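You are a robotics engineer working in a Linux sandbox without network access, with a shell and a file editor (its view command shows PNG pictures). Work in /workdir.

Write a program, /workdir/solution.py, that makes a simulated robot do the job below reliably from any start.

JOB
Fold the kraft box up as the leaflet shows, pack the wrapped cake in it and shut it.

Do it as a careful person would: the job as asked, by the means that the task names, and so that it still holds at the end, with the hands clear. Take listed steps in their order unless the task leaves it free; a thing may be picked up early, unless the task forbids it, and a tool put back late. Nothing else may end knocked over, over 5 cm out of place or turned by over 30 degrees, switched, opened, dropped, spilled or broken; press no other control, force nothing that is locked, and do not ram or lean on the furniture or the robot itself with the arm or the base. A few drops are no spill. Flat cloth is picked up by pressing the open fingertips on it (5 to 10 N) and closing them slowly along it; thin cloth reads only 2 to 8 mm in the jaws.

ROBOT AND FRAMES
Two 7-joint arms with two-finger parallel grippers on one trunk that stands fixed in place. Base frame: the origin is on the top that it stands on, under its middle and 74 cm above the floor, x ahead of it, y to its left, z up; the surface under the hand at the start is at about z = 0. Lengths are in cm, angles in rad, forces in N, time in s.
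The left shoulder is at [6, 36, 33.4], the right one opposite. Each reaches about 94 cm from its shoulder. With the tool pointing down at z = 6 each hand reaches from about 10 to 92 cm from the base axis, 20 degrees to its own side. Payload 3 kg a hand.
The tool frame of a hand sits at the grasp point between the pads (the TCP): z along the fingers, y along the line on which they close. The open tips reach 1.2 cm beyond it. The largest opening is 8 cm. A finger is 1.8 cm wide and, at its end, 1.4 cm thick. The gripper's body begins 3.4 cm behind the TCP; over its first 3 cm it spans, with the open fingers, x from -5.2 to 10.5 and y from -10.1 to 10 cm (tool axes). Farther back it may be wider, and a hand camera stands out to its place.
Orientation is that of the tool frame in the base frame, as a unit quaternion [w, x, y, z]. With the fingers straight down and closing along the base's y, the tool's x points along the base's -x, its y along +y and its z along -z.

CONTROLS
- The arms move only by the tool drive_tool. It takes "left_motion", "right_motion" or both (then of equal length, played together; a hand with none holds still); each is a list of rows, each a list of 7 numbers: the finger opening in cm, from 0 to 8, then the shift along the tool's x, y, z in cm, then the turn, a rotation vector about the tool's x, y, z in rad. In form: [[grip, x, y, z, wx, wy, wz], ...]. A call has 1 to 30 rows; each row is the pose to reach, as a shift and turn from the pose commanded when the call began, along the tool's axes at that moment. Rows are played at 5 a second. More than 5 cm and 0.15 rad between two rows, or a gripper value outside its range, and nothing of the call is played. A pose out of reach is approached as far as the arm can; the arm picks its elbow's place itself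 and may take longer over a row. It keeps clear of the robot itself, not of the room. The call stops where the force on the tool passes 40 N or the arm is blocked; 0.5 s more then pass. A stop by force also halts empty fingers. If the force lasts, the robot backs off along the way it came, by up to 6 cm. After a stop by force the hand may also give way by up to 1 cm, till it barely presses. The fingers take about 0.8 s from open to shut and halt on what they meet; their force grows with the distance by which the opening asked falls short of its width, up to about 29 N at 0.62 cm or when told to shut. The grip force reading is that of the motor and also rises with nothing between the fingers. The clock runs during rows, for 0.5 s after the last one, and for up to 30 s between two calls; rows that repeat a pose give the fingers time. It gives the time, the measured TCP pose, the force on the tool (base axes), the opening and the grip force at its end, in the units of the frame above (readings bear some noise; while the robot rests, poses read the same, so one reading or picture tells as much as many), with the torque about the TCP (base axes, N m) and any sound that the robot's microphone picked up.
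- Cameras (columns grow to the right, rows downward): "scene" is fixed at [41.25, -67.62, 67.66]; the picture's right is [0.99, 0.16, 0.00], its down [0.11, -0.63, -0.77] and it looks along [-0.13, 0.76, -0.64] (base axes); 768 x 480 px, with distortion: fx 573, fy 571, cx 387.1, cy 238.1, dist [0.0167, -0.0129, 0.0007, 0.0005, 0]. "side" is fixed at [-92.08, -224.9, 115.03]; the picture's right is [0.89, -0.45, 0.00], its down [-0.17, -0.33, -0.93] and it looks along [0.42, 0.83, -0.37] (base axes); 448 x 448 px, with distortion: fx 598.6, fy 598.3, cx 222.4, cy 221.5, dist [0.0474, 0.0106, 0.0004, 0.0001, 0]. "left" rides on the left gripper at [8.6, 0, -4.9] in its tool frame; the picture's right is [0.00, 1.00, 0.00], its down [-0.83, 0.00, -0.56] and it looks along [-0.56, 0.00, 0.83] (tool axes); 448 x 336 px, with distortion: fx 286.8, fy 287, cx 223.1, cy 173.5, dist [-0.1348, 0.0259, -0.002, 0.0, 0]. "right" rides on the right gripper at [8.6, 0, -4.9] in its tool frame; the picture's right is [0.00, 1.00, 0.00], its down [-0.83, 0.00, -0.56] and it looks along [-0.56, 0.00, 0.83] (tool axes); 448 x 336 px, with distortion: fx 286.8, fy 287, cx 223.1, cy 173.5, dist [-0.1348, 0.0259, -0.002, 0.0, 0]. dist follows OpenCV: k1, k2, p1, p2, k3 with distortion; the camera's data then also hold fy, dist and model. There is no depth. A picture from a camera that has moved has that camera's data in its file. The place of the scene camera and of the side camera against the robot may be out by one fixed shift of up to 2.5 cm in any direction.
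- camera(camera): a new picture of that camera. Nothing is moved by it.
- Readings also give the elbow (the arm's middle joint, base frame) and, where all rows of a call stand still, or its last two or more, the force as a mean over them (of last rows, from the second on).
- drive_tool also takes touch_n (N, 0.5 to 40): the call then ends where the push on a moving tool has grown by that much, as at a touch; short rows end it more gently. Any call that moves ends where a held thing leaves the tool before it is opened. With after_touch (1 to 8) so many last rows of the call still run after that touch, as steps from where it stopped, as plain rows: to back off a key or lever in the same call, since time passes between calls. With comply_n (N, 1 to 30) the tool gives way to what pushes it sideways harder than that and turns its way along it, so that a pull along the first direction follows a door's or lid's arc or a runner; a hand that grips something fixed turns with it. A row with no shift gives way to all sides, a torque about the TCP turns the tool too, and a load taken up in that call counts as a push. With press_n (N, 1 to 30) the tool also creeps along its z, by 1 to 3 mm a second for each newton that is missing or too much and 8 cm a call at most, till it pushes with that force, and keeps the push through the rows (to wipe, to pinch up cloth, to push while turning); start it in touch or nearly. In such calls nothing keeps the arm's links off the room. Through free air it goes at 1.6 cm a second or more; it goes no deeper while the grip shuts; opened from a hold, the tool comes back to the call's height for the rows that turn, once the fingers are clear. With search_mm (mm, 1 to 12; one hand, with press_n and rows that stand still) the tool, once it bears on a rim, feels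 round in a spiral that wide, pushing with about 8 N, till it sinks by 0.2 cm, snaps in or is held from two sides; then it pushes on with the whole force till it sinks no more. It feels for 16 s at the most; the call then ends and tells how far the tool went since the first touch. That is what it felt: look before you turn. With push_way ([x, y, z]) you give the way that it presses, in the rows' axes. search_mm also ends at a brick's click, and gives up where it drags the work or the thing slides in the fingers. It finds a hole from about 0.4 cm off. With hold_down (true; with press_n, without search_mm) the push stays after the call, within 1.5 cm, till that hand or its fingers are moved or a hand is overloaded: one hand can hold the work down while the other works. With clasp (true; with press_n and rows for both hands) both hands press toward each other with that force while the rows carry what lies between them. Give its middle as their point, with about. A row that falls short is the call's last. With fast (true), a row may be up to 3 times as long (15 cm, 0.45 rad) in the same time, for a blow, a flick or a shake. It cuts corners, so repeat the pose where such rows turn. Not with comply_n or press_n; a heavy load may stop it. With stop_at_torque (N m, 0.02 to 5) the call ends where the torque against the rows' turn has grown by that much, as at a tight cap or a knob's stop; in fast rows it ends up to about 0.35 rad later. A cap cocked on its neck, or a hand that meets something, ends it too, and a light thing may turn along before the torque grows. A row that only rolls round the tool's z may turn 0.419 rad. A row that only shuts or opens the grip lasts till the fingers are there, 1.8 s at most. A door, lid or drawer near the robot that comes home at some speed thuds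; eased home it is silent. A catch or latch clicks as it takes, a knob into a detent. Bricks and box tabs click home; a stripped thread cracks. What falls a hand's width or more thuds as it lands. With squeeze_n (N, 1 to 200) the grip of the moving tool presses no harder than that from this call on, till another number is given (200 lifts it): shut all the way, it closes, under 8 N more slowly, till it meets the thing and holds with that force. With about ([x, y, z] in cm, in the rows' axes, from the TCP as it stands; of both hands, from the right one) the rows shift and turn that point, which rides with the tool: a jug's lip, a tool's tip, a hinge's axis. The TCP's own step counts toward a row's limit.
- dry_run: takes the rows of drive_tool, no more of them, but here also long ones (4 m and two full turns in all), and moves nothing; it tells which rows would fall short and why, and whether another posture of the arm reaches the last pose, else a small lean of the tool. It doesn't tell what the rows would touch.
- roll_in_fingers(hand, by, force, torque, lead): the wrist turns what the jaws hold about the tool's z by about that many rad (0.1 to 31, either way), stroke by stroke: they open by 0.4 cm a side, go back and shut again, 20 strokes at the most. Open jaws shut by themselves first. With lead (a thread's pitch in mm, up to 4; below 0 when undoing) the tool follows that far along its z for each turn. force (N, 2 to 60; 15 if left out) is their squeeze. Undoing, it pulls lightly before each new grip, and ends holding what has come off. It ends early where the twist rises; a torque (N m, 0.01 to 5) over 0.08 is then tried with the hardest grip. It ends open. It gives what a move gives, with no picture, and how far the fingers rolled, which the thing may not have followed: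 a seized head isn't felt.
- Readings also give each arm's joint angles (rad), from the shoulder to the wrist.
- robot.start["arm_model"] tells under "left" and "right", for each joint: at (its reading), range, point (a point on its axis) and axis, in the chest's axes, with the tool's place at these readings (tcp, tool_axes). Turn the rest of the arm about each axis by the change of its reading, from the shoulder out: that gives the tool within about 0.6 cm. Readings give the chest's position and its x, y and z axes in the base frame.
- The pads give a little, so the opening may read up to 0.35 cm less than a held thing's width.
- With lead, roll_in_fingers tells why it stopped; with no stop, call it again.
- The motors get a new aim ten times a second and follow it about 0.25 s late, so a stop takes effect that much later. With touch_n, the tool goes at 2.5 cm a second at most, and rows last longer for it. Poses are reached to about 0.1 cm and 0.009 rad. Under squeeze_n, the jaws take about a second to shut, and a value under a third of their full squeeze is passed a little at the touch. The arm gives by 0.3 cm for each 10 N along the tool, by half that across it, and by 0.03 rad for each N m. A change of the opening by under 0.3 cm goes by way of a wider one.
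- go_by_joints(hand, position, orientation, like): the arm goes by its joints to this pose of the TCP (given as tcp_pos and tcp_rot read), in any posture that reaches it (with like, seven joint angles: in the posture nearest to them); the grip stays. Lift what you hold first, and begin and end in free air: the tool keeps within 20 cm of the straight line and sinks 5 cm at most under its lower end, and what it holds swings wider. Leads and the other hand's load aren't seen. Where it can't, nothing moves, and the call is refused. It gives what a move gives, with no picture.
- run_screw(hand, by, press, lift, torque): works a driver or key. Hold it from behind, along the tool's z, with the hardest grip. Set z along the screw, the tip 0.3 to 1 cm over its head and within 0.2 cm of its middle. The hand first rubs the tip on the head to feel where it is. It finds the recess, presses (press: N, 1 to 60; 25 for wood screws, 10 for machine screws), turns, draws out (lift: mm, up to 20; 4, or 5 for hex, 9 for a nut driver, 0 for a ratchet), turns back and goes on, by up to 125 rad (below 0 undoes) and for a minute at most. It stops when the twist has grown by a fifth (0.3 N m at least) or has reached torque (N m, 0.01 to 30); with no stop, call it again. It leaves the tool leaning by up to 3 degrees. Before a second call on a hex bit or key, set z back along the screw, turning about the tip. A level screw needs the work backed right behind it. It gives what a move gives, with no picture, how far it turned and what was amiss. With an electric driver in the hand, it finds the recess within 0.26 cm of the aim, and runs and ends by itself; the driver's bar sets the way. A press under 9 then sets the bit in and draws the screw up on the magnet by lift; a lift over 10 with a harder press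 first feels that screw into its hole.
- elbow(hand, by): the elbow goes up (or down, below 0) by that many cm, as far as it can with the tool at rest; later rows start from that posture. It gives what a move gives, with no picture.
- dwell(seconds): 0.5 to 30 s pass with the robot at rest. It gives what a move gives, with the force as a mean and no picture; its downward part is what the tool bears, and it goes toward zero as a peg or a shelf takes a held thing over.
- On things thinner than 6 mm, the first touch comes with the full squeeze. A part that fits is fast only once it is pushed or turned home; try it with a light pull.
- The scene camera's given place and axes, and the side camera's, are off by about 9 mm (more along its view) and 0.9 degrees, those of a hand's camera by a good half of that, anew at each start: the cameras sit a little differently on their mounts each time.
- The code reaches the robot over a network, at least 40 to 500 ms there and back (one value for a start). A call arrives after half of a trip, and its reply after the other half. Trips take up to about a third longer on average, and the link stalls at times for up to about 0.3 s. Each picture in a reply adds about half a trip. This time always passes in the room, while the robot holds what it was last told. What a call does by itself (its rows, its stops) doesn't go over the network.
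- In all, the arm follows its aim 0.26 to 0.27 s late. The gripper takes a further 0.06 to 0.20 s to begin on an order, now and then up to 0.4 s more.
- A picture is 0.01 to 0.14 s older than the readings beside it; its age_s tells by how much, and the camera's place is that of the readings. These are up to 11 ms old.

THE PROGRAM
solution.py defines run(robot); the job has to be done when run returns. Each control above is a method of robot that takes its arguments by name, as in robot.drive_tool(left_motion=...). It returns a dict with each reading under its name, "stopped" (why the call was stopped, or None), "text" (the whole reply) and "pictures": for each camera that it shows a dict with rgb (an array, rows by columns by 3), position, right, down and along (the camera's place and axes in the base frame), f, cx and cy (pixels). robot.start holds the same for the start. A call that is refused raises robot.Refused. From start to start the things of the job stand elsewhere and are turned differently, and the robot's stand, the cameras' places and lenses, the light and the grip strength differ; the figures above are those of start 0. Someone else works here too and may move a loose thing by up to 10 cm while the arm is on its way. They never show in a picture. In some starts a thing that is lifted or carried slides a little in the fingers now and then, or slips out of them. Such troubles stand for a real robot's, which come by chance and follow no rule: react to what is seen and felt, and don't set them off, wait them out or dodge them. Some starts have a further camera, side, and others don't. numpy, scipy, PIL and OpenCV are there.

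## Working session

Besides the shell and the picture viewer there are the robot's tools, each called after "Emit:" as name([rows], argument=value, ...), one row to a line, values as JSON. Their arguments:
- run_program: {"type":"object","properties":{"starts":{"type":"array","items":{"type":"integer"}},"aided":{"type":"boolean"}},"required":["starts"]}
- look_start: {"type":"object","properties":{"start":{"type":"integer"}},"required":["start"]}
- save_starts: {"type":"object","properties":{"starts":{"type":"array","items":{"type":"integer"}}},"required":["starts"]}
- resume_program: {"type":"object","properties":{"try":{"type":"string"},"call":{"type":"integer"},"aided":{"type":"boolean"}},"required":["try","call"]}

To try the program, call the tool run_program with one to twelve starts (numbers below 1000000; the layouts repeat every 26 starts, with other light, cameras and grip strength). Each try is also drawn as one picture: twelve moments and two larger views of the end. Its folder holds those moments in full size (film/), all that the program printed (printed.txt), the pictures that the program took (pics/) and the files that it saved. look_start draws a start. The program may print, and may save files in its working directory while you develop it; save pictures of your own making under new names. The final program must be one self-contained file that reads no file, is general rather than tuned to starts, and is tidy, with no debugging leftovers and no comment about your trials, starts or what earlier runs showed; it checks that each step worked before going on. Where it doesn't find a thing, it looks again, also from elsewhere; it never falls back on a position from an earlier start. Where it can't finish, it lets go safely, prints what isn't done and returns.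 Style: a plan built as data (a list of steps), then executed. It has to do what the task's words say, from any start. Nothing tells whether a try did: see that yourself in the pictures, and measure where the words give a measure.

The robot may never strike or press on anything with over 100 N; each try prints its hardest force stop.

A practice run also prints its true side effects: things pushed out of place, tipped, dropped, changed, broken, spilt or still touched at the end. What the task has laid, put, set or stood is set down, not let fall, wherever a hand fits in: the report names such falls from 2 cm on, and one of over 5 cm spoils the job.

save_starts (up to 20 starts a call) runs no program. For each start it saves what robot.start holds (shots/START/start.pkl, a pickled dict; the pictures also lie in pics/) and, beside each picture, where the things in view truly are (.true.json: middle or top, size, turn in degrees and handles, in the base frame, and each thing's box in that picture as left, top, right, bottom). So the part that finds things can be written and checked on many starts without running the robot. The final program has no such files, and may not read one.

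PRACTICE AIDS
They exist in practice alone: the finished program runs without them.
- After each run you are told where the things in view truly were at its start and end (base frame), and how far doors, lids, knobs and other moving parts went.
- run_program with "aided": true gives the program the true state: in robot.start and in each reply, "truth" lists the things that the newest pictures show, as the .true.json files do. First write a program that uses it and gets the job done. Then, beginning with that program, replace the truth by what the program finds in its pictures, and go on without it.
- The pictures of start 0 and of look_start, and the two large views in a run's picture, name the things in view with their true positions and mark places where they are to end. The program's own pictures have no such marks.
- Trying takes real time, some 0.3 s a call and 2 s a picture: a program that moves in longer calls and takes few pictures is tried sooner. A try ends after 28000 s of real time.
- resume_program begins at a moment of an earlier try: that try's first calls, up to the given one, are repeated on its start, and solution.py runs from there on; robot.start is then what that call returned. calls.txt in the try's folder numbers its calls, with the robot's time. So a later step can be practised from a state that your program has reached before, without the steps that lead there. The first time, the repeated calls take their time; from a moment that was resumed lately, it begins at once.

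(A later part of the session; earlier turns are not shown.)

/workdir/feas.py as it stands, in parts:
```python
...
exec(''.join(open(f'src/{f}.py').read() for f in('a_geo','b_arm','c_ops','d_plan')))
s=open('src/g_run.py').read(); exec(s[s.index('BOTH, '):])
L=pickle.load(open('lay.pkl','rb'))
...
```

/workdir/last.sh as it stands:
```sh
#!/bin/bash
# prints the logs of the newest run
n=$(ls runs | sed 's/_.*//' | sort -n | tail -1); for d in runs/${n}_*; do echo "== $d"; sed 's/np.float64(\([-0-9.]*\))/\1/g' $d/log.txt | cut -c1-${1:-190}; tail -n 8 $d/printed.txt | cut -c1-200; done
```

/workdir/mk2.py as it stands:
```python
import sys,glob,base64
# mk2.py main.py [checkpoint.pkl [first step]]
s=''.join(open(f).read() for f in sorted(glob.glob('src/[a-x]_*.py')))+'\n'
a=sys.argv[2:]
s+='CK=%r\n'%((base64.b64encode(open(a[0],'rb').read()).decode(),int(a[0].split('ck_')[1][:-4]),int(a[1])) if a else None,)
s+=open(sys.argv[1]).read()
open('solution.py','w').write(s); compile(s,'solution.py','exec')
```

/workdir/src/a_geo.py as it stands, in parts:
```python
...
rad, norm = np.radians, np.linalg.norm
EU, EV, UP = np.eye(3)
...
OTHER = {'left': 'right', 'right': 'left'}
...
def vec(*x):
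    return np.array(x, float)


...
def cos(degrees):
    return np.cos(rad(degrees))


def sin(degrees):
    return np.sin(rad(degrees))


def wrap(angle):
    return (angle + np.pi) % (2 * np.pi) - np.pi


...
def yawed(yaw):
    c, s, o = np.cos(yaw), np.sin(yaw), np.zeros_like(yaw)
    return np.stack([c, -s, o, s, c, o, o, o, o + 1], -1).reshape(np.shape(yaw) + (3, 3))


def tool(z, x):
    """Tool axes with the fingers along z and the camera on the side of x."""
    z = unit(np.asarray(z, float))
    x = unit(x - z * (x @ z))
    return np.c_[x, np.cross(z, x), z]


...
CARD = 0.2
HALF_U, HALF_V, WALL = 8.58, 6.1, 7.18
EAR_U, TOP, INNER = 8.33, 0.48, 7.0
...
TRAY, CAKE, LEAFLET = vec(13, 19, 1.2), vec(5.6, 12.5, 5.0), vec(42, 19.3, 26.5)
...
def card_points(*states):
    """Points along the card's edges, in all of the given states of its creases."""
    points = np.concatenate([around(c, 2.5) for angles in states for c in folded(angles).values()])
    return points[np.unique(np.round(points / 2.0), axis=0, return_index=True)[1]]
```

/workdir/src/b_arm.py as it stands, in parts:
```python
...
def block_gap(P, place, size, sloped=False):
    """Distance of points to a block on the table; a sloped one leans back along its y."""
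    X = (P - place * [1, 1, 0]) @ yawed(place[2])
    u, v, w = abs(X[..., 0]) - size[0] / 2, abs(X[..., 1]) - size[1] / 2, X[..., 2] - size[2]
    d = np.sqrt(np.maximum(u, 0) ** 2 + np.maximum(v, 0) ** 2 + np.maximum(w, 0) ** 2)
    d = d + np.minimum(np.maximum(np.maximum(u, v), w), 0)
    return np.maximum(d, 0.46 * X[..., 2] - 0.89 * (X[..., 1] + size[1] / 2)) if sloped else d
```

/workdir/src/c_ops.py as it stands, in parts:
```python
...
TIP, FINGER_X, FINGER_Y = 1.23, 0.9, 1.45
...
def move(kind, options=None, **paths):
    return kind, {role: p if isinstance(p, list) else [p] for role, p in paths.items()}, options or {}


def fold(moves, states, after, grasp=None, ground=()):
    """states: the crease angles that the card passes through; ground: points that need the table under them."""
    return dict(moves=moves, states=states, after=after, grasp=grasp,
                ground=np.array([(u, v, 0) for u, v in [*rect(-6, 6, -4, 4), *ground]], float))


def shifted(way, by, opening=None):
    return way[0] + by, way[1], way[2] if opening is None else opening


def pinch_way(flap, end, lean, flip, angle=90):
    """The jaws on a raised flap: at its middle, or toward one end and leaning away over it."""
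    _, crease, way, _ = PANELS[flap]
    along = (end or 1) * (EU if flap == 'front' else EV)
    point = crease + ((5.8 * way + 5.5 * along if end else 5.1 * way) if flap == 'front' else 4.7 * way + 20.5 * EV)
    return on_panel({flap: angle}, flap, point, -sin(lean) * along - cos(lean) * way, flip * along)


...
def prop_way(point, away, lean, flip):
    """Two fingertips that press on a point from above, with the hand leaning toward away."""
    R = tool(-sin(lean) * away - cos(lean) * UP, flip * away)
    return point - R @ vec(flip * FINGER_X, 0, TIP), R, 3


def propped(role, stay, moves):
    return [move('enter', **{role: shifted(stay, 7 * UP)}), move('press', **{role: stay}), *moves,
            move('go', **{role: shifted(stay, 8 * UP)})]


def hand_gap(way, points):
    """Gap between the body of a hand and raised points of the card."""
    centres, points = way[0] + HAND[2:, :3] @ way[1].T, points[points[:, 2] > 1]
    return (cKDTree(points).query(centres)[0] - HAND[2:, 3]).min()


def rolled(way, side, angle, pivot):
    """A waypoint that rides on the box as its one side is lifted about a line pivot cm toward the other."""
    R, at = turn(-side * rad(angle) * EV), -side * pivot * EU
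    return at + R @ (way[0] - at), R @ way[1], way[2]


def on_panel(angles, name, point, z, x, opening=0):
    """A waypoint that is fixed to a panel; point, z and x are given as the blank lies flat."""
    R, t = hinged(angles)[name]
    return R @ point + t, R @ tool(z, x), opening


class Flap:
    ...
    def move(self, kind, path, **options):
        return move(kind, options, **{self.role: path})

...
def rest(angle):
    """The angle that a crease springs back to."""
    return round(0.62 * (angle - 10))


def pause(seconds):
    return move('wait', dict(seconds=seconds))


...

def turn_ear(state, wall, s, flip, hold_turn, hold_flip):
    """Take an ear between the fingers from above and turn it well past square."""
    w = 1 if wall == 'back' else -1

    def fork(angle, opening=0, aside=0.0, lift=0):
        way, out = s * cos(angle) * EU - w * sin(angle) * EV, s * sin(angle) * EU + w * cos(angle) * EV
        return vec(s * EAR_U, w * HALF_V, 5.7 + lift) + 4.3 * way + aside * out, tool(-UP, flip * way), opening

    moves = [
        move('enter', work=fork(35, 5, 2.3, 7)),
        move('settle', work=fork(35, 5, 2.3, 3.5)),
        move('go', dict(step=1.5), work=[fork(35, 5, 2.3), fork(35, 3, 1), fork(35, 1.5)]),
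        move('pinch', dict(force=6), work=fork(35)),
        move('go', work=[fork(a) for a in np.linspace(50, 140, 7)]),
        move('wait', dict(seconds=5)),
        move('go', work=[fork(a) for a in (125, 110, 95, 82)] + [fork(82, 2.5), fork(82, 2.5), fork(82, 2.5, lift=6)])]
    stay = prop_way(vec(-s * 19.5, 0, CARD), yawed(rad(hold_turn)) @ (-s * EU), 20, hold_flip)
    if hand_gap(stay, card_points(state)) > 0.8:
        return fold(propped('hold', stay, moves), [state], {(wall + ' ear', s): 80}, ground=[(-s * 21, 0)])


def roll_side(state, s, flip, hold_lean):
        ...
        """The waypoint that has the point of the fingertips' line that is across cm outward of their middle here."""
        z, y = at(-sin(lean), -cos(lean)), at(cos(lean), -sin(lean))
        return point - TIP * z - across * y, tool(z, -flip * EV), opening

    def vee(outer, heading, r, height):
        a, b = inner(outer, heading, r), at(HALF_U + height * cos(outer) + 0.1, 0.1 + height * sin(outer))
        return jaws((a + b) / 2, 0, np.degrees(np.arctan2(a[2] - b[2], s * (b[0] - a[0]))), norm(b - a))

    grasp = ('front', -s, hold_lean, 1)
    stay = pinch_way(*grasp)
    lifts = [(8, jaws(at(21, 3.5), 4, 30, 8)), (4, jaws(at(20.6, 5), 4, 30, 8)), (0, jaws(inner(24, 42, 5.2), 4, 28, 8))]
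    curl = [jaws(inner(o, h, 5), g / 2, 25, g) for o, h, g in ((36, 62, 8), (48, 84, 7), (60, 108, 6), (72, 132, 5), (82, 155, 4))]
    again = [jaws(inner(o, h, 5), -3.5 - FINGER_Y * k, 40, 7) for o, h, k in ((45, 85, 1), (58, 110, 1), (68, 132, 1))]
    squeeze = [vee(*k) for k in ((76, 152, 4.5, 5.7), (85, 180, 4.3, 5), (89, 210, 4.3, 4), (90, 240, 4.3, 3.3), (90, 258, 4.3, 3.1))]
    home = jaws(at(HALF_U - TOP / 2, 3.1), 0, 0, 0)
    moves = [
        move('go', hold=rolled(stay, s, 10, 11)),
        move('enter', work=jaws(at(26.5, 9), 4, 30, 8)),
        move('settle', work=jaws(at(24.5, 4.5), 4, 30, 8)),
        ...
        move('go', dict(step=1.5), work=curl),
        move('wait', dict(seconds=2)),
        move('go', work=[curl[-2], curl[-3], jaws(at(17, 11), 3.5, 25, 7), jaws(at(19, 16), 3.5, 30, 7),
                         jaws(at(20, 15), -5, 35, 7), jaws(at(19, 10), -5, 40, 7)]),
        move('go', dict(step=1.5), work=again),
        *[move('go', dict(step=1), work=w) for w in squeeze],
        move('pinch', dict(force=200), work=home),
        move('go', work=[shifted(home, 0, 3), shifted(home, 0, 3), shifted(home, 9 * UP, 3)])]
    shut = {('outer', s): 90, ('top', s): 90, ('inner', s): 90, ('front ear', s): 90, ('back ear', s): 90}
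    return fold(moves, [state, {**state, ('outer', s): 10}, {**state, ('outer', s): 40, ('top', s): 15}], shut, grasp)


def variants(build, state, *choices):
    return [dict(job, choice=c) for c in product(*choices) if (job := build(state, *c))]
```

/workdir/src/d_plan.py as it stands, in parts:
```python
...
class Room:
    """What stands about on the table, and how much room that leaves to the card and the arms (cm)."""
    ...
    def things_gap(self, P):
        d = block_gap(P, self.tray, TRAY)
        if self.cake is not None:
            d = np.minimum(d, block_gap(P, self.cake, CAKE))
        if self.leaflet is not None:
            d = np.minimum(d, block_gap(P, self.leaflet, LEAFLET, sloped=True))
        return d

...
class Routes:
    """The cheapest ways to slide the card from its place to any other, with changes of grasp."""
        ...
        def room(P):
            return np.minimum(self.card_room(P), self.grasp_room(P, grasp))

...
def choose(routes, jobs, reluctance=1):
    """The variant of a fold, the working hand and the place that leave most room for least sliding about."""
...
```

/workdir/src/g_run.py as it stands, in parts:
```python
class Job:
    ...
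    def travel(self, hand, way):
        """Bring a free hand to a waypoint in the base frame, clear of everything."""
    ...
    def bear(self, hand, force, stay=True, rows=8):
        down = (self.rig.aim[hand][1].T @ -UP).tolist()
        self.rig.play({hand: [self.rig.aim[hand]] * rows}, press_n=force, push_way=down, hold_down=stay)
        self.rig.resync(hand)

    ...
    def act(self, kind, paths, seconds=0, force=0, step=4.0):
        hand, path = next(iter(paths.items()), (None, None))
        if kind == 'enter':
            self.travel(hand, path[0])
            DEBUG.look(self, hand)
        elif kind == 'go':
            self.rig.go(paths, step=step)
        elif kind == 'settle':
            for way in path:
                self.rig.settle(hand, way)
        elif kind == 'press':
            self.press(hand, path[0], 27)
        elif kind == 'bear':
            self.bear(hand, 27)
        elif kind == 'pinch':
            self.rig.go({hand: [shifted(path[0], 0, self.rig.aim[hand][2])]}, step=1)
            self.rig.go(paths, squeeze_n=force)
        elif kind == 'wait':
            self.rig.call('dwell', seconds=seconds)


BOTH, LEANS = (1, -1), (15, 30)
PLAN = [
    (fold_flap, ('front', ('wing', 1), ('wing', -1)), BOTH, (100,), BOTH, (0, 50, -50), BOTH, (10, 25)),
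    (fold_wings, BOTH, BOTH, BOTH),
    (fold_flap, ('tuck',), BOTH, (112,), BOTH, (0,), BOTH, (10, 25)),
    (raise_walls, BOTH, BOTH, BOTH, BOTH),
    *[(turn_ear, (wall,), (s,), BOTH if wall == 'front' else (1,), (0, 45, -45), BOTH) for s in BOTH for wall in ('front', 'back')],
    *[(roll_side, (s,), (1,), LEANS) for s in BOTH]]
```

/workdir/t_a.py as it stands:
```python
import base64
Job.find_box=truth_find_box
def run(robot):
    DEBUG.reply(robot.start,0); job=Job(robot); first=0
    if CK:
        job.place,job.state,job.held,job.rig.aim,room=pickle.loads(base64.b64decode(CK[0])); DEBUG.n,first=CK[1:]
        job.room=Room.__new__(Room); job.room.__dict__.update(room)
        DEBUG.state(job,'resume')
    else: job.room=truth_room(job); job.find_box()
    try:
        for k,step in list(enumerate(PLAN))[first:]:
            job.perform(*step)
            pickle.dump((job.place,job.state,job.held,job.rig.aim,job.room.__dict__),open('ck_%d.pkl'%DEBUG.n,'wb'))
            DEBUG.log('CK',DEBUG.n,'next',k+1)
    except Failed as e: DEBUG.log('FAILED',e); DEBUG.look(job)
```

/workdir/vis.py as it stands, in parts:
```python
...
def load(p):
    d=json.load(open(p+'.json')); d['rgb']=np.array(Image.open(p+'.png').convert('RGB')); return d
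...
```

```bash
cd /workdir; ./last.sh 200 | grep -v 'travel\|find_box\|enter\|settle' | sed 's/ q3.*//' | head -150
```

```text
== runs/039_start13
 74 resume l [-10.6  20.4  11.2] F [-0.  1.  0.] g=0.02 | lw=104 rw=90 box [21.3, 15.9, 0.1] -88.0 t0 t=147
== fold_flap left ('tuck', -1, 112, 1, 0, 1, 25) spare 2.3 [(('right', (('wing', 1), -1, 0, 1)), array([ 29.,  18., -58.]))]
 79 take1  r [ 7.6 20.4  4.7] F [-1.  0. -0.] g=0.19 | lw=104 rw=92 box [21.3, 16.0, 0.1] -88.0 t0 t=163
 80 take2  r [ 7.8 20.5  4.8] F [ 0.  0. -0.] g=0.19 | lw=104 rw=90 box [21.4, 15.8, 0.1] -88.0 t0 t=165
 82 take3  r [ 7.7 20.6  4.8] F [ 1. -0. -0.] g=0.16 | lw=104 rw=90 box [21.4, 15.9, 0.1] -88.0 t0 t=167
 83 slid   r [ 7.7 20.6  4.8] F [ 1. -0. -0.] g=0.19 | lw=104 rw=90 box [29.5, 18.0, 0.1] -58.0 t0 t=169
== fold_flap left ('tuck', -1, 112, 1, 0, 1, 25) spare 2.4 []
 95 press  r [-1.9 14.4  1.7] F [ 1. -2. 10.] g=2.98 | lw=104 rw=90 box [29.4, 18.2, 0.1] -58.0 t0 t=190
104 go     l [-2.1 32.8  1.5] F [ 0. 16. -1.] g=0.02 | lw=104 rw=90 T=1 box [29.4, 18.2, 0.1] -58.0 t0 t=201
105 go     l [-2.1 31.2  5.7] F [-1.  9.  6.] g=0.02 | lw=104 rw=90 T=41 box [29.4, 18.2, 0.1] -58.0 t0 t=203
106 go     l [-2.  34.3  6.1] F [-0.  0.  0.] g=0.02 | lw=104 rw=90 T=15 box [29.4, 18.2, 0.1] -58.0 t0 t=204
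107 go     l [-2.  25.3  4.5] F [-0.  2.  0.] g=0.02 | lw=104 rw=90 T=110 box [29.4, 18.2, 0.1] -58.0 t0 t=207
108 wait   l [-2.  25.3  4.5] F [-0.  1.  1.] g=0.02 | lw=104 rw=90 T=110 box [29.4, 18.2, 0.1] -58.0 t0 t=212
109 go     l [-2.2 33.4  9.5] F [-1. -0. -0.] g=0.02 | lw=104 rw=90 T=62 box [29.4, 18.2, 0.1] -58.0 t0 t=214
110 go     r [-1.8 14.2  8.2] F [ 1.  1. -0.] g=2.96 | lw=104 rw=90 T=62 box [29.4, 18.1, 0.1] -58.0 t0 t=215
  ALL lw=104 rw=90 T=62
CK 111 next 3
== raise_walls left (-1, 1, 1, -1) spare 0.9 [(('left', (('wing', 1), -1, 0, 1)), array([ 33.,  26., -48.]))]
   jump refused 2 it found no way there; nothing moved
118 take1  l [ 7.6 20.4  4.8] F [-0. -1.  0.] g=0.18 | lw=104 rw=92 T=62 box [29.4, 18.1, 0.1] -58.0 t0 t=239
119 take2  l [ 7.8 20.5  4.8] F [ 0. -0.  1.] g=0.18 | lw=104 rw=90 T=62 box [29.4, 18.1, 0.1] -58.0 t0 t=240
122 take3  l [ 7.8 20.5  4.8] F [-0.  0.  1.] g=0.17 | lw=104 rw=90 T=62 box [29.4, 18.1, 0.1] -58.0 t0 t=243
123 slid   l [ 7.7 20.5  4.8] F [-0.  0.  2.] g=0.17 | lw=104 rw=90 T=62 box [33.4, 26.3, 0.1] -48.0 t0 t=245
== raise_walls left (-1, 1, 1, -1) spare 0.9 []
133 press  l [-3.6  4.9  1.7] F [-3. -4. 21.] g=2.97 | lw=104 rw=90 box [33.4, 26.1, 0.1] -48.0 t0 t=263
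141 go     r [ -3.5 -14.    1.2] F [  1. -10.   1.] g=0.00 | lw=104 rw=90 box [33.6, 26.2, 0.1] -48.0 t0 t=274
142 go     r [ -3.5 -12.3   5.8] F [ 2. -8.  4.] g=0.00 | F=39 lw=104 rw=90 box [33.7, 26.3, 0.1] -48.0 t0 t=276
143 go     r [ -3.4 -15.8   6.1] F [-0.  1.  1.] g=0.00 | F=14 lw=104 rw=90 box [33.7, 26.3, 0.1] -48.0 t0 t=277
144 go     r [-3.4 -3.1  3.5] F [ 1. -7. 10.] g=0.00 | F=148 lfe=-18 lw=104 rfe=-18 rw=90 box [33.7, 26.3, 0.1] -48.0 t0 t=280
145 bear   r [-3.4 -2.7  2.6] F [ 5. -1. 27.] g=0.00 | F=161 lfe=-58 lw=104 rfe=-68 rw=90 box [33.7, 26.4, 0.1] -48.0 t0 t=282
146 go     l [-3.5  4.9  9.1] F [-0.  1. -0.] g=2.97 | F=160 lfe=-58 lw=104 rfe=-69 rw=90 box [33.7, 26.4, 0.1] -48.0 t0 t=284
150 go     l [ 0.  27.4  4.3] F [ 1. -0.  0.] g=4.98 | F=160 lfe=-58 lw=104 rfe=-69 rw=90 T=62 box [33.7, 26.4, 0.1] -48.0 t0 t=289
152 pinch  l [-0.1 27.4  4.4] F [-1.  3.  1.] g=0.18 | F=160 lfe=-58 lw=104 rfe=-69 rw=90 T=66 box [33.7, 26.4, 0.1] -48.0 t0 t=292
153 go     l [-0.1 27.   7.2] F [-1. -0. -1.] g=0.18 | B=6 F=160 lfe=-58 lw=104 L=4 rfe=-69 rw=90 T=59 box [33.7, 26.4, 0.1] -48.0 t0 t=294
154 go     l [-0.2 26.1 10. ] F [ 0. -1.  0.] g=0.18 | B=12 F=160 lfe=-58 lw=104 L=8 rfe=-69 rw=90 T=53 box [33.7, 26.4, 0.1] -48.0 t0 t=295
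155 go     l [-0.1 24.4 13.4] F [-2. -0. -2.] g=0.18 | B=22 F=160 lfe=-58 lw=104 L=9 rfe=-69 rw=90 T=47 box [33.7, 26.4, 0.1] -48.0 t0 t=296
156 go     l [-0.1 21.8 16.6] F [-1. -0. -1.] g=0.18 | B=34 F=160 lfe=-58 lw=104 L=8 rfe=-69 rw=90 T=41 box [33.7, 26.4, 0.1] -48.0 t0 t=297
157 go     l [-0.2 18.9 19.2] F [-2. -1. -2.] g=0.18 | B=45 F=160 lfe=-58 lw=104 L=7 rfe=-69 rw=90 T=36 box [33.7, 26.4, 0.1] -49.0 t0 t=298
158 go     l [-0.1 15.4 21.4] F [-0. -2. -6.] g=0.18 | B=58 F=160 lfe=-58 lw=104 L=5 rfe=-69 rw=90 T=31 box [33.8, 26.4, 0.1] -49.0 t0 t=299
159 wait   l [-0.1 15.4 21.4] F [-2. -2. -5.] g=0.18 | B=58 F=160 lfe=-58 lw=104 L=5 rfe=-69 rw=90 T=31 box [33.8, 26.4, 0.1] -49.0 t0 t=304
160 go     l [ 0.1 25.4  6.5] F [-2.  2.  0.] g=0.18 | B=46 F=160 lfe=-59 lw=104 L=-59 rfe=-68 rw=90 T=74 box [33.8, 26.4, 0.1] -49.0 t0 t=307
161 go     l [ 0.1 23.5  7.8] F [-2.  3.  0.] g=0.18 | B=61 F=160 lfe=-59 lw=104 L=-74 rfe=-68 rw=90 T=79 box [33.8, 26.4, 0.1] -49.0 t0 t=308
162 go     l [ 0.  21.8  8.7] F [-1.  4.  0.] g=0.18 | B=76 F=160 lfe=-59 lw=104 L=-88 rfe=-68 rw=90 T=78 box [33.8, 26.4, 0.1] -49.0 t0 t=309
163 go     l [ 0.  20.   9.2] F [-2.  2. -0.] g=0.18 | B=91 F=160 lfe=-59 lw=104 L=-102 rfe=-68 rw=90 T=76 box [33.8, 26.4, 0.1] -49.0 t0 t=310
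164 go     l [-0.  18.2  9.7] F [-2.  2.  0.] g=0.18 | B=107 F=160 lfe=-59 lw=104 L=-113 rfe=-68 rw=90 T=72 box [33.8, 26.4, 0.1] -49.0 t0 t=311
165 go     l [-0.  16.5  9.6] F [-5.  2. -0.] g=0.18 | B=122 F=160 lfe=-59 lw=104 L=-125 rfe=-68 rw=90 T=68 box [33.8, 26.3, 0.1] -49.0 t0 t=312
166 go     l [-0.  15.5  9.4] F [-5.  2. -0.] g=0.18 | B=132 F=160 lfe=-59 lw=104 L=-133 rfe=-68 rw=90 T=66 box [33.8, 26.3, 0.1] -49.0 t0 t=313
167 go     l [-0.  14.7  9.1] F [-2.  5.  1.] g=0.19 | B=140 F=160 lfe=-59 lw=104 L=-139 rfe=-68 rw=90 T=66 box [33.8, 26.3, 0.1] -49.0 t0 t=314
168 go     l [-0.  14.5  9. ] F [-2. 11.  2.] g=0.24 | B=140 F=160 lbe=-1 lfe=-59 lw=104 L=-140 rbe=-1 rfe=-68 rw=90 T=70 box [33.7, 26.3, 0.1] -49.0 t0 t=314
169 go     l [ 0.  14.4  8.6] F [-2. 14.  8.] g=0.32 | B=136 F=160 lbe=-1 lfe=-59 lw=104 L=-140 rbe=-1 rfe=-68 rw=90 T=78 box [33.7, 26.3, 0.1] -49.0 t0 t=315
170 wait   l [ 0.1 14.3  8.6] F [-1. 14.  8.] g=0.40 | B=136 F=160 lbe=-1 lfe=-59 lw=104 L=-140 rbe=-1 rfe=-68 rw=90 T=79 box [33.7, 26.3, 0.1] -49.0 t0 t=321
171 go     l [-0.1 20.6 11.6] F [-3. -0. -1.] g=0.18 | B=90 F=160 lbe=-1 lfe=-59 lw=104 L=-88 rfe=-68 rw=90 T=61 box [33.7, 26.4, 0.1] -49.0 t0 t=322
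172 go     l [-0.1 23.5 18. ] F [-0.  1.  0.] g=3.98 | B=62 F=160 lbe=-1 lfe=-59 lw=104 L=-80 rfe=-68 rw=90 T=60 box [33.7, 26.4, 0.1] -49.0 t0 t=324
173 go     r [-3.7 -9.5 10.5] F [-1.  0. -0.] g=0.00 | B=61 F=95 lbe=-1 lfe=-33 lw=104 L=-80 rfe=-39 rw=90 T=60 box [32.2, 24.6, 0.1] -50.0 t0 t=326
  ALL B=61 F=95 lbe=-1 lfe=-33 lw=104 L=-80 rbe=-1 rfe=-39 rw=90 T=60
CK 174 next 4
== turn_ear right ('front', 1, 1, 0, 1) spare 2.5 [(('right', ('front', 0, 0, 1)), array([ 34.,  26., -88.]))]
180 take1  r [-0.1 -5.   5. ] F [-0. -1. -0.] g=0.18 | B=60 F=102 lbe=-1 lfe=-33 L=-81 rbe=-1 rfe=-39 box [32.2, 24.7, 0.2] -50.0 t0 t=342
181 take2  r [ 0.1 -6.2  5.1] F [-1. -0. -0.] g=0.19 | B=59 F=90 lbe=-1 lfe=-33 L=-81 rbe=-1 rfe=-39 box [32.1, 24.5, 0.2] -50.0 t1 t=344
185 take3  r [-0.  -6.2  5.2] F [ 1.  0. -0.] g=0.16 | B=59 F=89 lbe=-1 lfe=-33 L=-81 rbe=-1 rfe=-39 box [32.2, 24.5, 0.2] -50.0 t1 t=348
186 slid   r [-0.  -6.   5.1] F [0. 1. 1.] g=0.16 | B=58 F=90 lbe=-1 lfe=-33 L=-81 rbe=-1 rfe=-39 box [33.6, 26.1, 0.2] -88.0 t1 t=350
== turn_ear right ('front', 1, 1, 0, 1) spare 2.6 []
196 press  l [-19.1  -0.    1.6] F [ 3. -3. 21.] g=2.98 | B=58 F=95 lbe=-1 lfe=-33 lw=103 L=-82 rbe=-1 rfe=-39 T=60 box [33.5, 26.2, 0.1] -88.0 t0 t=369
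202 go     r [11.9 -3.7  5.7] F [-1. -0.  1.] g=1.49 | B=58 F=95 lbe=-1 lfe=-33 li=1 lt=-1 rbe=-1 rfe=-39 rw=90 box [33.5, 26.2, 0.1] -88.0 t0 t=377
204 pinch  r [11.9 -3.7  5.7] F [ 1. -1. -0.] g=0.01 | B=58 F=95 lbe=-1 lfe=-33 li=1 lt=-1 rbe=-1 rfe=-39 rw=90 box [33.5, 26.2, 0.1] -88.0 t0 t=380
205 go     r [ 5.2 -3.3  5.8] F [ 0.  0. -1.] g=0.01 | B=58 F=94 lbe=-1 lfe=-33 li=1 lt=-1 L=-82 rbe=-1 rfe=-39 box [33.5, 26.2, 0.1] -88.0 t0 t=383
206 wait   r [ 5.1 -3.2  5.8] F [ 0.  0. -0.] g=0.01 | B=58 F=94 lbe=-1 lfe=-33 li=1 lt=-1 L=-82 rbe=-1 rfe=-39 box [33.5, 26.2, 0.1] -88.0 t0 t=388
207 go     r [ 9.1 -1.7 11.9] F [0. 0. 0.] g=2.51 | B=58 F=94 lbe=-1 lfe=-33 li=1 lt=-1 rbe=-1 rfe=-39 rw=90 box [33.5, 26.2, 0.1] -88.0 t0 t=392
208 go     l [-19.1   0.1   9. ] F [ 0. -1.  0.] g=2.99 | B=58 F=94 lbe=-1 lfe=-33 li=1 lt=-1 rbe=-1 rfe=-39 rw=90 box [33.5, 26.2, 0.1] -88.0 t0 t=393
  ALL B=58 F=94 lbe=-1 lfe=-33 li=1 lw=103 lt=-1 L=-82 rbe=-1 rfe=-39 rw=90 T=60
CK 209 next 5
== turn_ear right ('back', 1, 1, 0, 1) spare 2.4 [(('right', ('front', 0, 0, 1)), array([ 38.,  26., -78.]))]
214 take1  r [ 0.1 -5.5  5.2] F [ 1.  0. -0.] g=0.20 | B=58 F=98 lbe=-1 lfe=-33 li=1 lt=-1 L=-82 rbe=-1 rfe=-39 box [33.4, 26.1, 0.1] -88.0 t0 t=409
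215 take2  r [ 0.  -6.1  5.3] F [-0. -0. -0.] g=0.20 | B=58 F=90 lbe=-1 lfe=-33 li=1 lt=-1 L=-82 rbe=-1 rfe=-39 box [33.5, 26.2, 0.1] -88.0 t0 t=410
219 take3  r [-0.  -6.2  5.2] F [ 0. -0.  2.] g=0.17 | B=58 F=90 lbe=-1 lfe=-33 li=1 lt=-1 L=-82 rbe=-1 rfe=-39 box [33.5, 26.2, 0.1] -88.0 t0 t=414
220 slid   r [-0.  -6.2  5.2] F [ 2. -1.  3.] g=0.17 | B=58 F=90 lbe=-1 lfe=-33 li=1 lt=-1 L=-82 rbe=-1 rfe=-39 box [37.4, 26.2, 0.1] -78.0 t0 t=416
== turn_ear right ('back', 1, 1, 0, 1) spare 2.4 []
229 press  l [-19.1   0.1   1.6] F [ 3. -4. 20.] g=2.95 | B=58 F=95 lbe=-1 lfe=-33 lw=103 L=-82 rbe=-1 rfe=-39 T=60 box [37.4, 26.3, 0.1] -78.0 t0 t=433
236 go     r [11.8  3.7  5.6] F [0. 0. 0.] g=1.55 | B=58 F=95 lbe=-1 lfe=-33 li=1 lt=-1 rbe=-1 rfe=-39 rw=90 box [37.5, 26.3, 0.1] -78.0 t0 t=442
238 pinch  r [11.8  3.6  5.6] F [ 1. -0. -0.] g=0.00 | B=58 F=95 lbe=-1 lfe=-33 li=1 lt=-1 rbe=-1 rfe=-39 rw=90 box [37.5, 26.3, 0.1] -78.0 t0 t=444
239 go     r [5.1 3.4 5.8] F [-0.  0. -1.] g=0.00 | B=58 F=95 lbe=-1 lfe=-33 li=1 lt=-1 L=-82 rbe=-1 rfe=-39 rw=90 box [37.5, 26.3, 0.1] -78.0 t0 t=448
240 wait   r [5.1 3.3 5.8] F [ 0. -0.  0.] g=0.00 | B=58 F=95 lbe=-1 lfe=-33 li=1 lt=-1 L=-82 rbe=-1 rfe=-39 rw=90 box [37.5, 26.3, 0.1] -78.0 t0 t=453
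241 go     r [ 9.1  1.8 11.7] F [ 0.  1. -1.] g=2.51 | B=58 F=95 lbe=-1 lfe=-33 li=1 lt=-1 rbe=-1 rfe=-39 rw=90 box [37.5, 26.3, 0.1] -78.0 t0 t=457
242 go     l [-19.1  -0.    8.9] F [-0. -0. -1.] g=2.95 | B=58 F=95 lbe=-1 lfe=-33 li=1 lt=-1 rbe=-1 rfe=-39 rw=90 box [37.5, 26.3, 0.1] -78.0 t0 t=458
  ALL B=58 F=95 lbe=-1 lfe=-33 li=1 lw=103 lt=-1 L=-82 rbe=-1 rfe=-39 rw=90 T=60
CK 243 next 6
== turn_ear right ('front', -1, -1, 45, 1) spare 2.2 [(('right', ('front', 1, 30, 1)), array([38., 26., -8.]))]
248 take1  r [ 5.6 -5.3  5.8] F [ 0. -0. -0.] g=0.21 | B=57 F=98 lbe=-1 lfe=-33 lt=-1 L=-83 rbe=-1 rfe=-39 rw=90 box [37.5, 26.3, 0.1] -78.0 t0 t=476
249 take2  r [ 5.5 -6.1  5.9] F [-1. -0. -1.] g=0.21 | B=57 F=90 lbe=-1 lfe=-33 lt=-1 L=-83 rbe=-1 rfe=-39 rw=90 box [37.5, 26.3, 0.1] -78.0 t0 t=477
253 take3  r [ 5.5 -6.1  5.9] F [-1.  1.  2.] g=0.18 | B=57 F=90 lbe=-1 lfe=-33 lt=-1 L=-83 rbe=-1 rfe=-39 rw=90 box [37.5, 26.4, 0.1] -78.0 t0 t=481
254 slid   r [ 5.5 -6.1  5.9] F [ 1.  0. -1.] g=0.18 | B=57 F=90 lbe=-1 lfe=-33 lt=-1 L=-83 rbe=-1 rfe=-39 rw=90 box [37.4, 26.3, 0.2] -8.0 t0 t=485
== turn_ear right ('front', -1, -1, 45, 1) spare 2.2 []
   !! the right wrist leant on something, up to 110 N
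   !! stopped (right hand): the arm was blocked (hand on something outside); the commanded pose is now the measured one
FAILED an arm was stopped on its way
  ALL B=57 F=95 lbe=-1 lfe=-33 li=1 lw=103 lt=-1 L=-83 rbe=-1 rfe=-39 rw=90 T=60
```

```bash
cd /workdir; tail -n 12 runs/039_start13/log.txt | cut -c1-200; tail -n 8 runs/039_start13/calls.txt; ls runs/039_start13 runs/039_start13/film
```

```text
248 take1  r [ 5.6 -5.3  5.8] F [ 0. -0. -0.] g=0.21 | B=57 F=98 lbe=-1 lfe=-33 lt=-1 L=-83 rbe=-1 rfe=-39 rw=90 box [37.5, 26.3, 0.1] -78.0 t0 t=476 q3 0.00 0.12 gap 26.3
249 take2  r [ 5.5 -6.1  5.9] F [-1. -0. -1.] g=0.21 | B=57 F=90 lbe=-1 lfe=-33 lt=-1 L=-83 rbe=-1 rfe=-39 rw=90 box [37.5, 26.3, 0.1] -78.0 t0 t=477 q3 0.00 0.16 gap 25.2
253 take3  r [ 5.5 -6.1  5.9] F [-1.  1.  2.] g=0.18 | B=57 F=90 lbe=-1 lfe=-33 lt=-1 L=-83 rbe=-1 rfe=-39 rw=90 box [37.5, 26.4, 0.1] -78.0 t0 t=481 q3 0.00 0.15 gap 25.2
254 slid   r [ 5.5 -6.1  5.9] F [ 1.  0. -1.] g=0.18 | B=57 F=90 lbe=-1 lfe=-33 lt=-1 L=-83 rbe=-1 rfe=-39 rw=90 box [37.4, 26.3, 0.2] -8.0 t0 t=485 q3 0.00 0.04 gap 26.5
   find_box [37.4 26.3 -8. ] [37.5 26.3 -8. ]
== turn_ear right ('front', -1, -1, 45, 1) spare 2.2 []
   find_box [37.4 26.3 -8. ] [37.4 26.3 -8. ]
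   travel right stops 1 score -0.2
   !! the right wrist leant on something, up to 110 N
   !! stopped (right hand): the arm was blocked (hand on something outside); the commanded pose is now the measured one
FAILED an arm was stopped on its way
  ALL B=57 F=95 lbe=-1 lfe=-33 li=1 lw=103 lt=-1 L=-83 rbe=-1 rfe=-39 rw=90 T=60
252 480.2 s drive_tool
253 481.4 s drive_tool
254 484.8 s drive_tool
255 486.0 s drive_tool
256 487.2 s drive_tool
257 488.2 s drive_tool
258 494.3 s go_by_joints
259 494.4 s camera
runs/039_start13:
calls.txt
ck_111.pkl
ck_174.pkl
ck_209.pkl
ck_243.pkl
film
film.png
log.txt
pics
printed.txt
solution.py

runs/039_start13/film:
00_0s.png
01_29s.png
02_52s.png
03_81s.png
04_118s.png
05_147s.png
06_197s.png
07_245s.png
08_304s.png
09_364s.png
10_437s.png
11_494s.png
```

View /workdir/runs/039_start13/film.png

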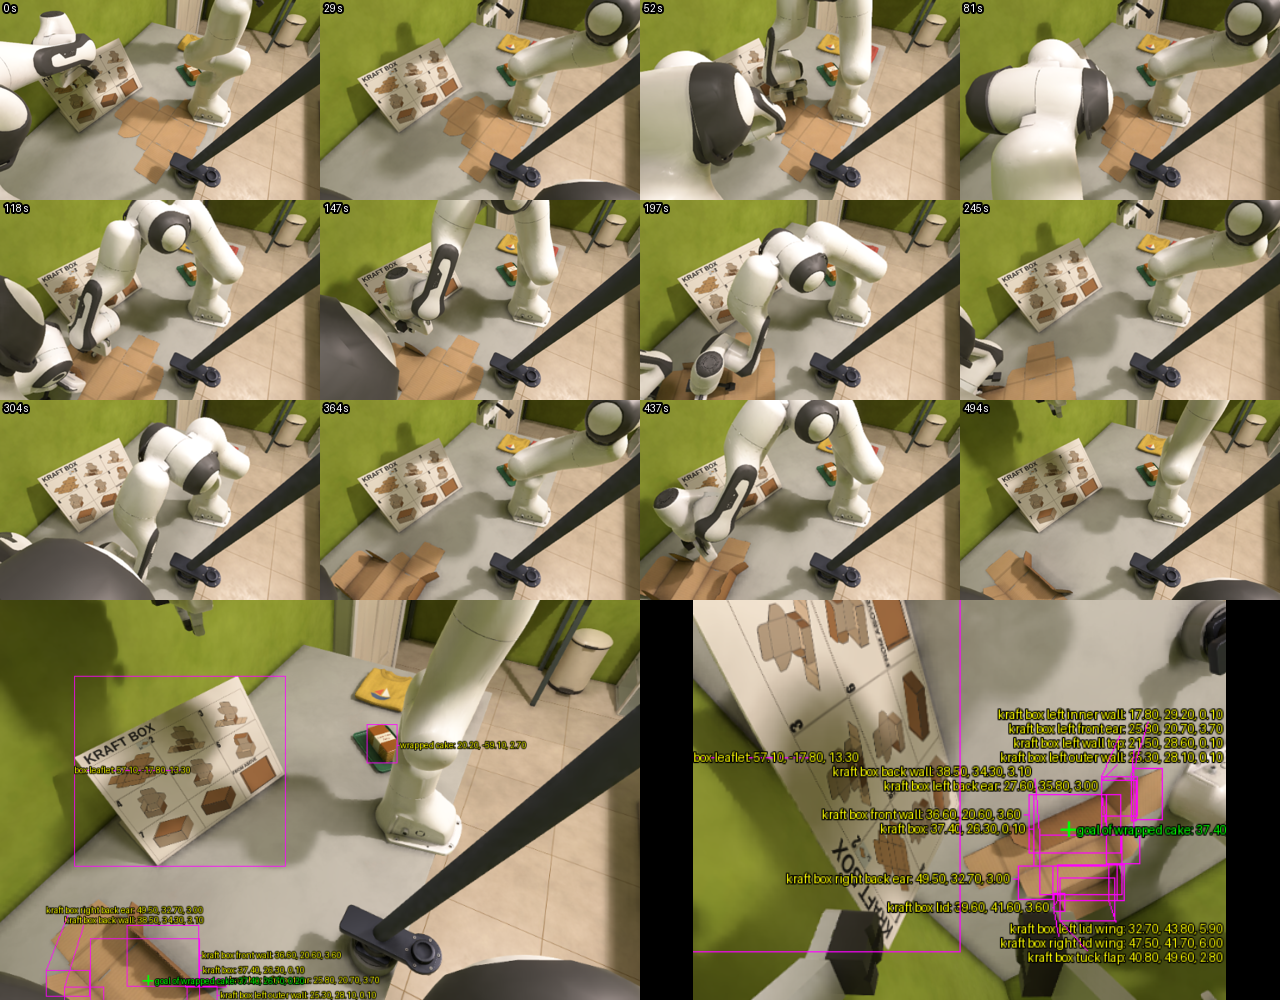

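```bash
cd /workdir
python3 - <<'E'
s=open('src/c_ops.py').read()
a=s.index('def turn_ear'); b=s.index('def variants')
s=s[:a]+'''def ear_way(wall, s, flip, slant, angle, opening=0, lift=0.0, lean=0):
    """The jaws on an ear's top edge."""
    w = 1 if wall == 'back' else -1
    return on_panel({wall: slant, (wall + ' ear', s): angle}, (wall + ' ear', s),
                    vec(s * (EAR_U + 4.2), w * (HALF_V + 5.3 + lift), 0), -w * cos(lean) * EV - s * sin(lean) * EU, flip * s * EU, opening)


def turn_ear(state, wall, s, flip, hold_turn, hold_flip):
    """Take an ear between the fingers from above and turn it well past square."""
    def fork(*key, **more):
        return ear_way(wall, s, flip, *key, **more)

    slant, now = state[wall], state.get((wall + ' ear', s), 0)
    moves = [
        move('enter', work=fork(slant, now, 4, lift=8)),
        move('go', work=fork(slant, now, 4)),
        move('pinch', dict(force=10), work=fork(slant, now)),
        move('go', work=[fork(np.interp(a, [now, 60], [slant, 89]), a) for a in np.linspace(now, 140, 10)[1:]]),
        pause(5),
        move('go', work=[fork(89, a) for a in (125, 110, 95, 82)] + [fork(89, 82, 2.5)] * 3 + [fork(89, 82, 2.5, lift=6)])]
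    stay = prop_way(vec(-s * 19.5, 0, CARD), yawed(rad(hold_turn)) @ (-s * EU), 20, hold_flip)
    if hand_gap(stay, card_points(state)) > 0.8:
        return fold(propped('hold', stay, moves), [state], {(wall + ' ear', s): 80}, ground=[(-s * 21, 0)])


def side_moves(s, flip, stay):
    """Lift the side's three panels, curl them over the ears and squeeze the inner wall home."""
    def at(u, z):
        return vec(s * u, 0, z)

    def inner(outer, heading, r, under=0.1):
        mid = (outer + heading) / 2
        return at(HALF_U + WALL * cos(outer) + TOP * cos(mid) + r * cos(heading) + under * sin(heading),
                  0.1 + WALL * sin(outer) + TOP * sin(mid) + r * sin(heading) - under * cos(heading))

    def jaws(point, across, lean, opening):
        """The waypoint that has the point of the fingertips' line that is across cm outward of their middle here."""
        z, y = at(-sin(lean), -cos(lean)), at(cos(lean), -sin(lean))
        return point - TIP * z - across * y, tool(z, -flip * EV), opening

    def vee(outer, heading, r, height):
        a, b = inner(outer, heading, r), at(HALF_U + height * cos(outer) + 0.1, 0.1 + height * sin(outer))
        return jaws((a + b) / 2, 0, np.degrees(np.arctan2(a[2] - b[2], s * (b[0] - a[0]))), norm(b - a))

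    lifts = [(8, jaws(at(21, 3.5), 4, 30, 8)), (4, jaws(at(20.6, 5), 4, 30, 8)), (0, jaws(inner(24, 42, 5.2), 4, 28, 8))]
    curl = [jaws(inner(o, h, 5), g / 2, 25, g) for o, h, g in ((36, 62, 8), (48, 84, 7), (60, 108, 6), (72, 132, 5), (82, 155, 4))]
    again = [jaws(inner(o, h, 5), -3.5 - FINGER_Y * k, 40, 7) for o, h, k in ((45, 85, 1), (58, 110, 1), (68, 132, 1))]
    squeeze = [vee(*k) for k in ((76, 152, 4.5, 5.7), (85, 180, 4.3, 5), (89, 210, 4.3, 4), (90, 240, 4.3, 3.3), (90, 258, 4.3, 3.1))]
    home = jaws(at(HALF_U - TOP / 2, 3.1), 0, 0, 0)
    return [
        move('go', hold=rolled(stay, s, 10, 11)),
        move('enter', work=jaws(at(26.5, 9), 4, 30, 8)),
        move('settle', work=jaws(at(24.5, 4.5), 4, 30, 8)),
        move('go', dict(step=1.5), work=[jaws(at(23, 1.6), 4, 30, 8), jaws(at(21.1, 1.6), 4, 30, 8)]),
        move('go', dict(step=1.5), work=[w for _, w in lifts], hold=[rolled(stay, s, a, 11) for a, _ in lifts]),
        move('bear', dict(force=8), hold=[]),
        *[move('go', dict(step=1.5), work=w) for w in curl],
        move('wait', dict(seconds=2)),
        move('go', work=[curl[-2], curl[-3], jaws(at(17, 11), 3.5, 25, 7), jaws(at(19, 16), 3.5, 30, 7),
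                         jaws(at(20, 15), -5, 35, 7), jaws(at(19, 10), -5, 40, 7)]),
        *[move('go', dict(step=1.5), work=w) for w in again],
        *[move('go', dict(step=1), work=w) for w in squeeze],
        move('pinch', dict(force=200), work=home),
        move('go', work=[shifted(home, 0, 3), shifted(home, 0, 3), shifted(home, 9 * UP, 3)])]


def side_fold(state, s, moves, grasp=None):
    shut = {'front': 90, 'back': 88, **{(name, s): 90 for name in ('outer', 'top', 'inner', 'front ear', 'back ear')}}
    return fold(moves, [state, {**state, ('outer', s): 10}, {**state, ('outer', s): 40, ('top', s): 15}], shut, grasp)


def first_side(state, s, flip, ear_flip, lean, prop_flip):
    """Hold the back wall up by its far ear while the near side is rolled."""
    def ear(slant, opening=0, lift=0.0):
        return ear_way('back', -s, ear_flip, slant, 82, opening, lift, lean)

    slant = state['back']
    raising = [move('enter', hold=ear(slant, 4, 8)), move('go', hold=ear(slant, 4)), move('pinch', dict(force=200), hold=ear(slant)),
               move('go', hold=[ear(a) for a in np.linspace(slant, 91, 4)[1:]])]
    return side_fold(state, s, [*propped('work', prop_way(vec(s * 19.5, 0, CARD), s * EU, 20, prop_flip), raising),
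                                *side_moves(s, flip, ear(91)), move('go', hold=[ear(91, 3)] * 3 + [ear(91, 3, 8)])])


def second_side(state, s, flip, hold_lean):
    grasp = ('front', -s, hold_lean, 1)
    return side_fold(state, s, side_moves(s, flip, pinch_way(*grasp)), grasp)


'''+s[b:]
open('src/c_ops.py','w').write(s)
s=open('src/g_run.py').read()
s=s.replace("    *[(roll_side, (s,), (1,), LEANS) for s in BOTH]]","    (first_side, BOTH, BOTH, BOTH, (0, 15), BOTH),\n    (second_side, BOTH, BOTH, LEANS)]")
s=s.replace("BOTH if wall == 'front' else (1,)","BOTH").replace("self.bear(hand, 27)","self.bear(hand, force or 27)")
open('src/g_run.py','w').write(s)
s=open('src/d_plan.py').read()
s=s.replace("        d = block_gap(P, self.tray, TRAY)\n","        d = np.minimum(block_gap(P, self.tray, TRAY), 66 - P[..., 0])\n")
open('src/d_plan.py','w').write(s)
s=open('src/c_ops.py').read()
s=s.replace("    grasp = ('front', -s, hold_lean, 1)\n    return side_fold(state, s, side_moves(s, flip, pinch_way(*grasp)), grasp)","    grasp = ('front', -s, hold_lean, 1)\n    if ('outer', s) not in state:\n        return side_fold(state, s, side_moves(s, flip, pinch_way(*grasp)), grasp)")
open('src/c_ops.py','w').write(s)
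import pickle
c=list(pickle.load(open('runs/039_start13/ck_174.pkl','rb'))); c[1].update({'front':95,'back':59,'lid':-82,('front ear',1):-39,('front ear',-1):-33,'tuck':60}); print(c[1])
pickle.dump(tuple(c),open('ck_174.pkl','wb'))
E
python3 mk2.py t_a.py ck_174.pkl 4
cat > feas2.py <<'E'
# feas2.py ck first : offline chain from a checkpoint
from feas import *
place,state,held,aim,rd=pickle.load(open(sys.argv[1],'rb')); room=Room.__new__(Room); room.__dict__.update(rd)
for b,*ch in PLAN[int(sys.argv[2]):]:
    t=time.time(); r=Routes(room,place,state,held); jobs=variants(b,state,*ch); name=b.__name__
    try: job,w,legs,place,spare=choose(r,jobs)
    except Failed: print(name,'NONE'); job=jobs[0]; state={**state,**job['after']}; held=None; continue
    print('%-10s %-5s %s spare %.1f'%(name,w,np.r_[place[:2],np.degrees(wrap(place[2]))].round(),spare),job['choice'],[(g[0][0],g[1][1:],len(p)) for g,p in legs],'%.0fs'%(time.time()-t),flush=True)
    state={**state,**job['after']}; held=(OTHER[w],job['grasp']) if job['grasp'] else None
E
python3 feas2.py ck_174.pkl 4
```

```text
{('wing', -1): 103, ('wing', 1): 92, 'tuck': 60, 'front': 95, 'back': 59, 'lid': -82, ('front ear', 1): -39, ('front ear', -1): -33}
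turn_ear   right [ 34.  26. -88.] spare 2.5 ('front', 1, 1, 0, 1) [('r', (0, 0, 1), 9)] 3s
turn_ear   right [ 34.  26. -88.] spare 1.2 ('back', 1, 1, 0, 1) [] 2s
turn_ear   right [34. 26.  2.] spare 2.8 ('front', -1, -1, 45, 1) [('r', (0, 0, 1), 18)] 3s
turn_ear   right [36. 10. 52.] spare 2.7 ('back', -1, 1, 0, 1) [('r', (1, 30, 1), 19)] 3s
first_side NONE
second_side right [ 36.  10. 102.] spare 1.9 (-1, -1, 30) [('l', (1, 30, 1), 11)] 4s
```

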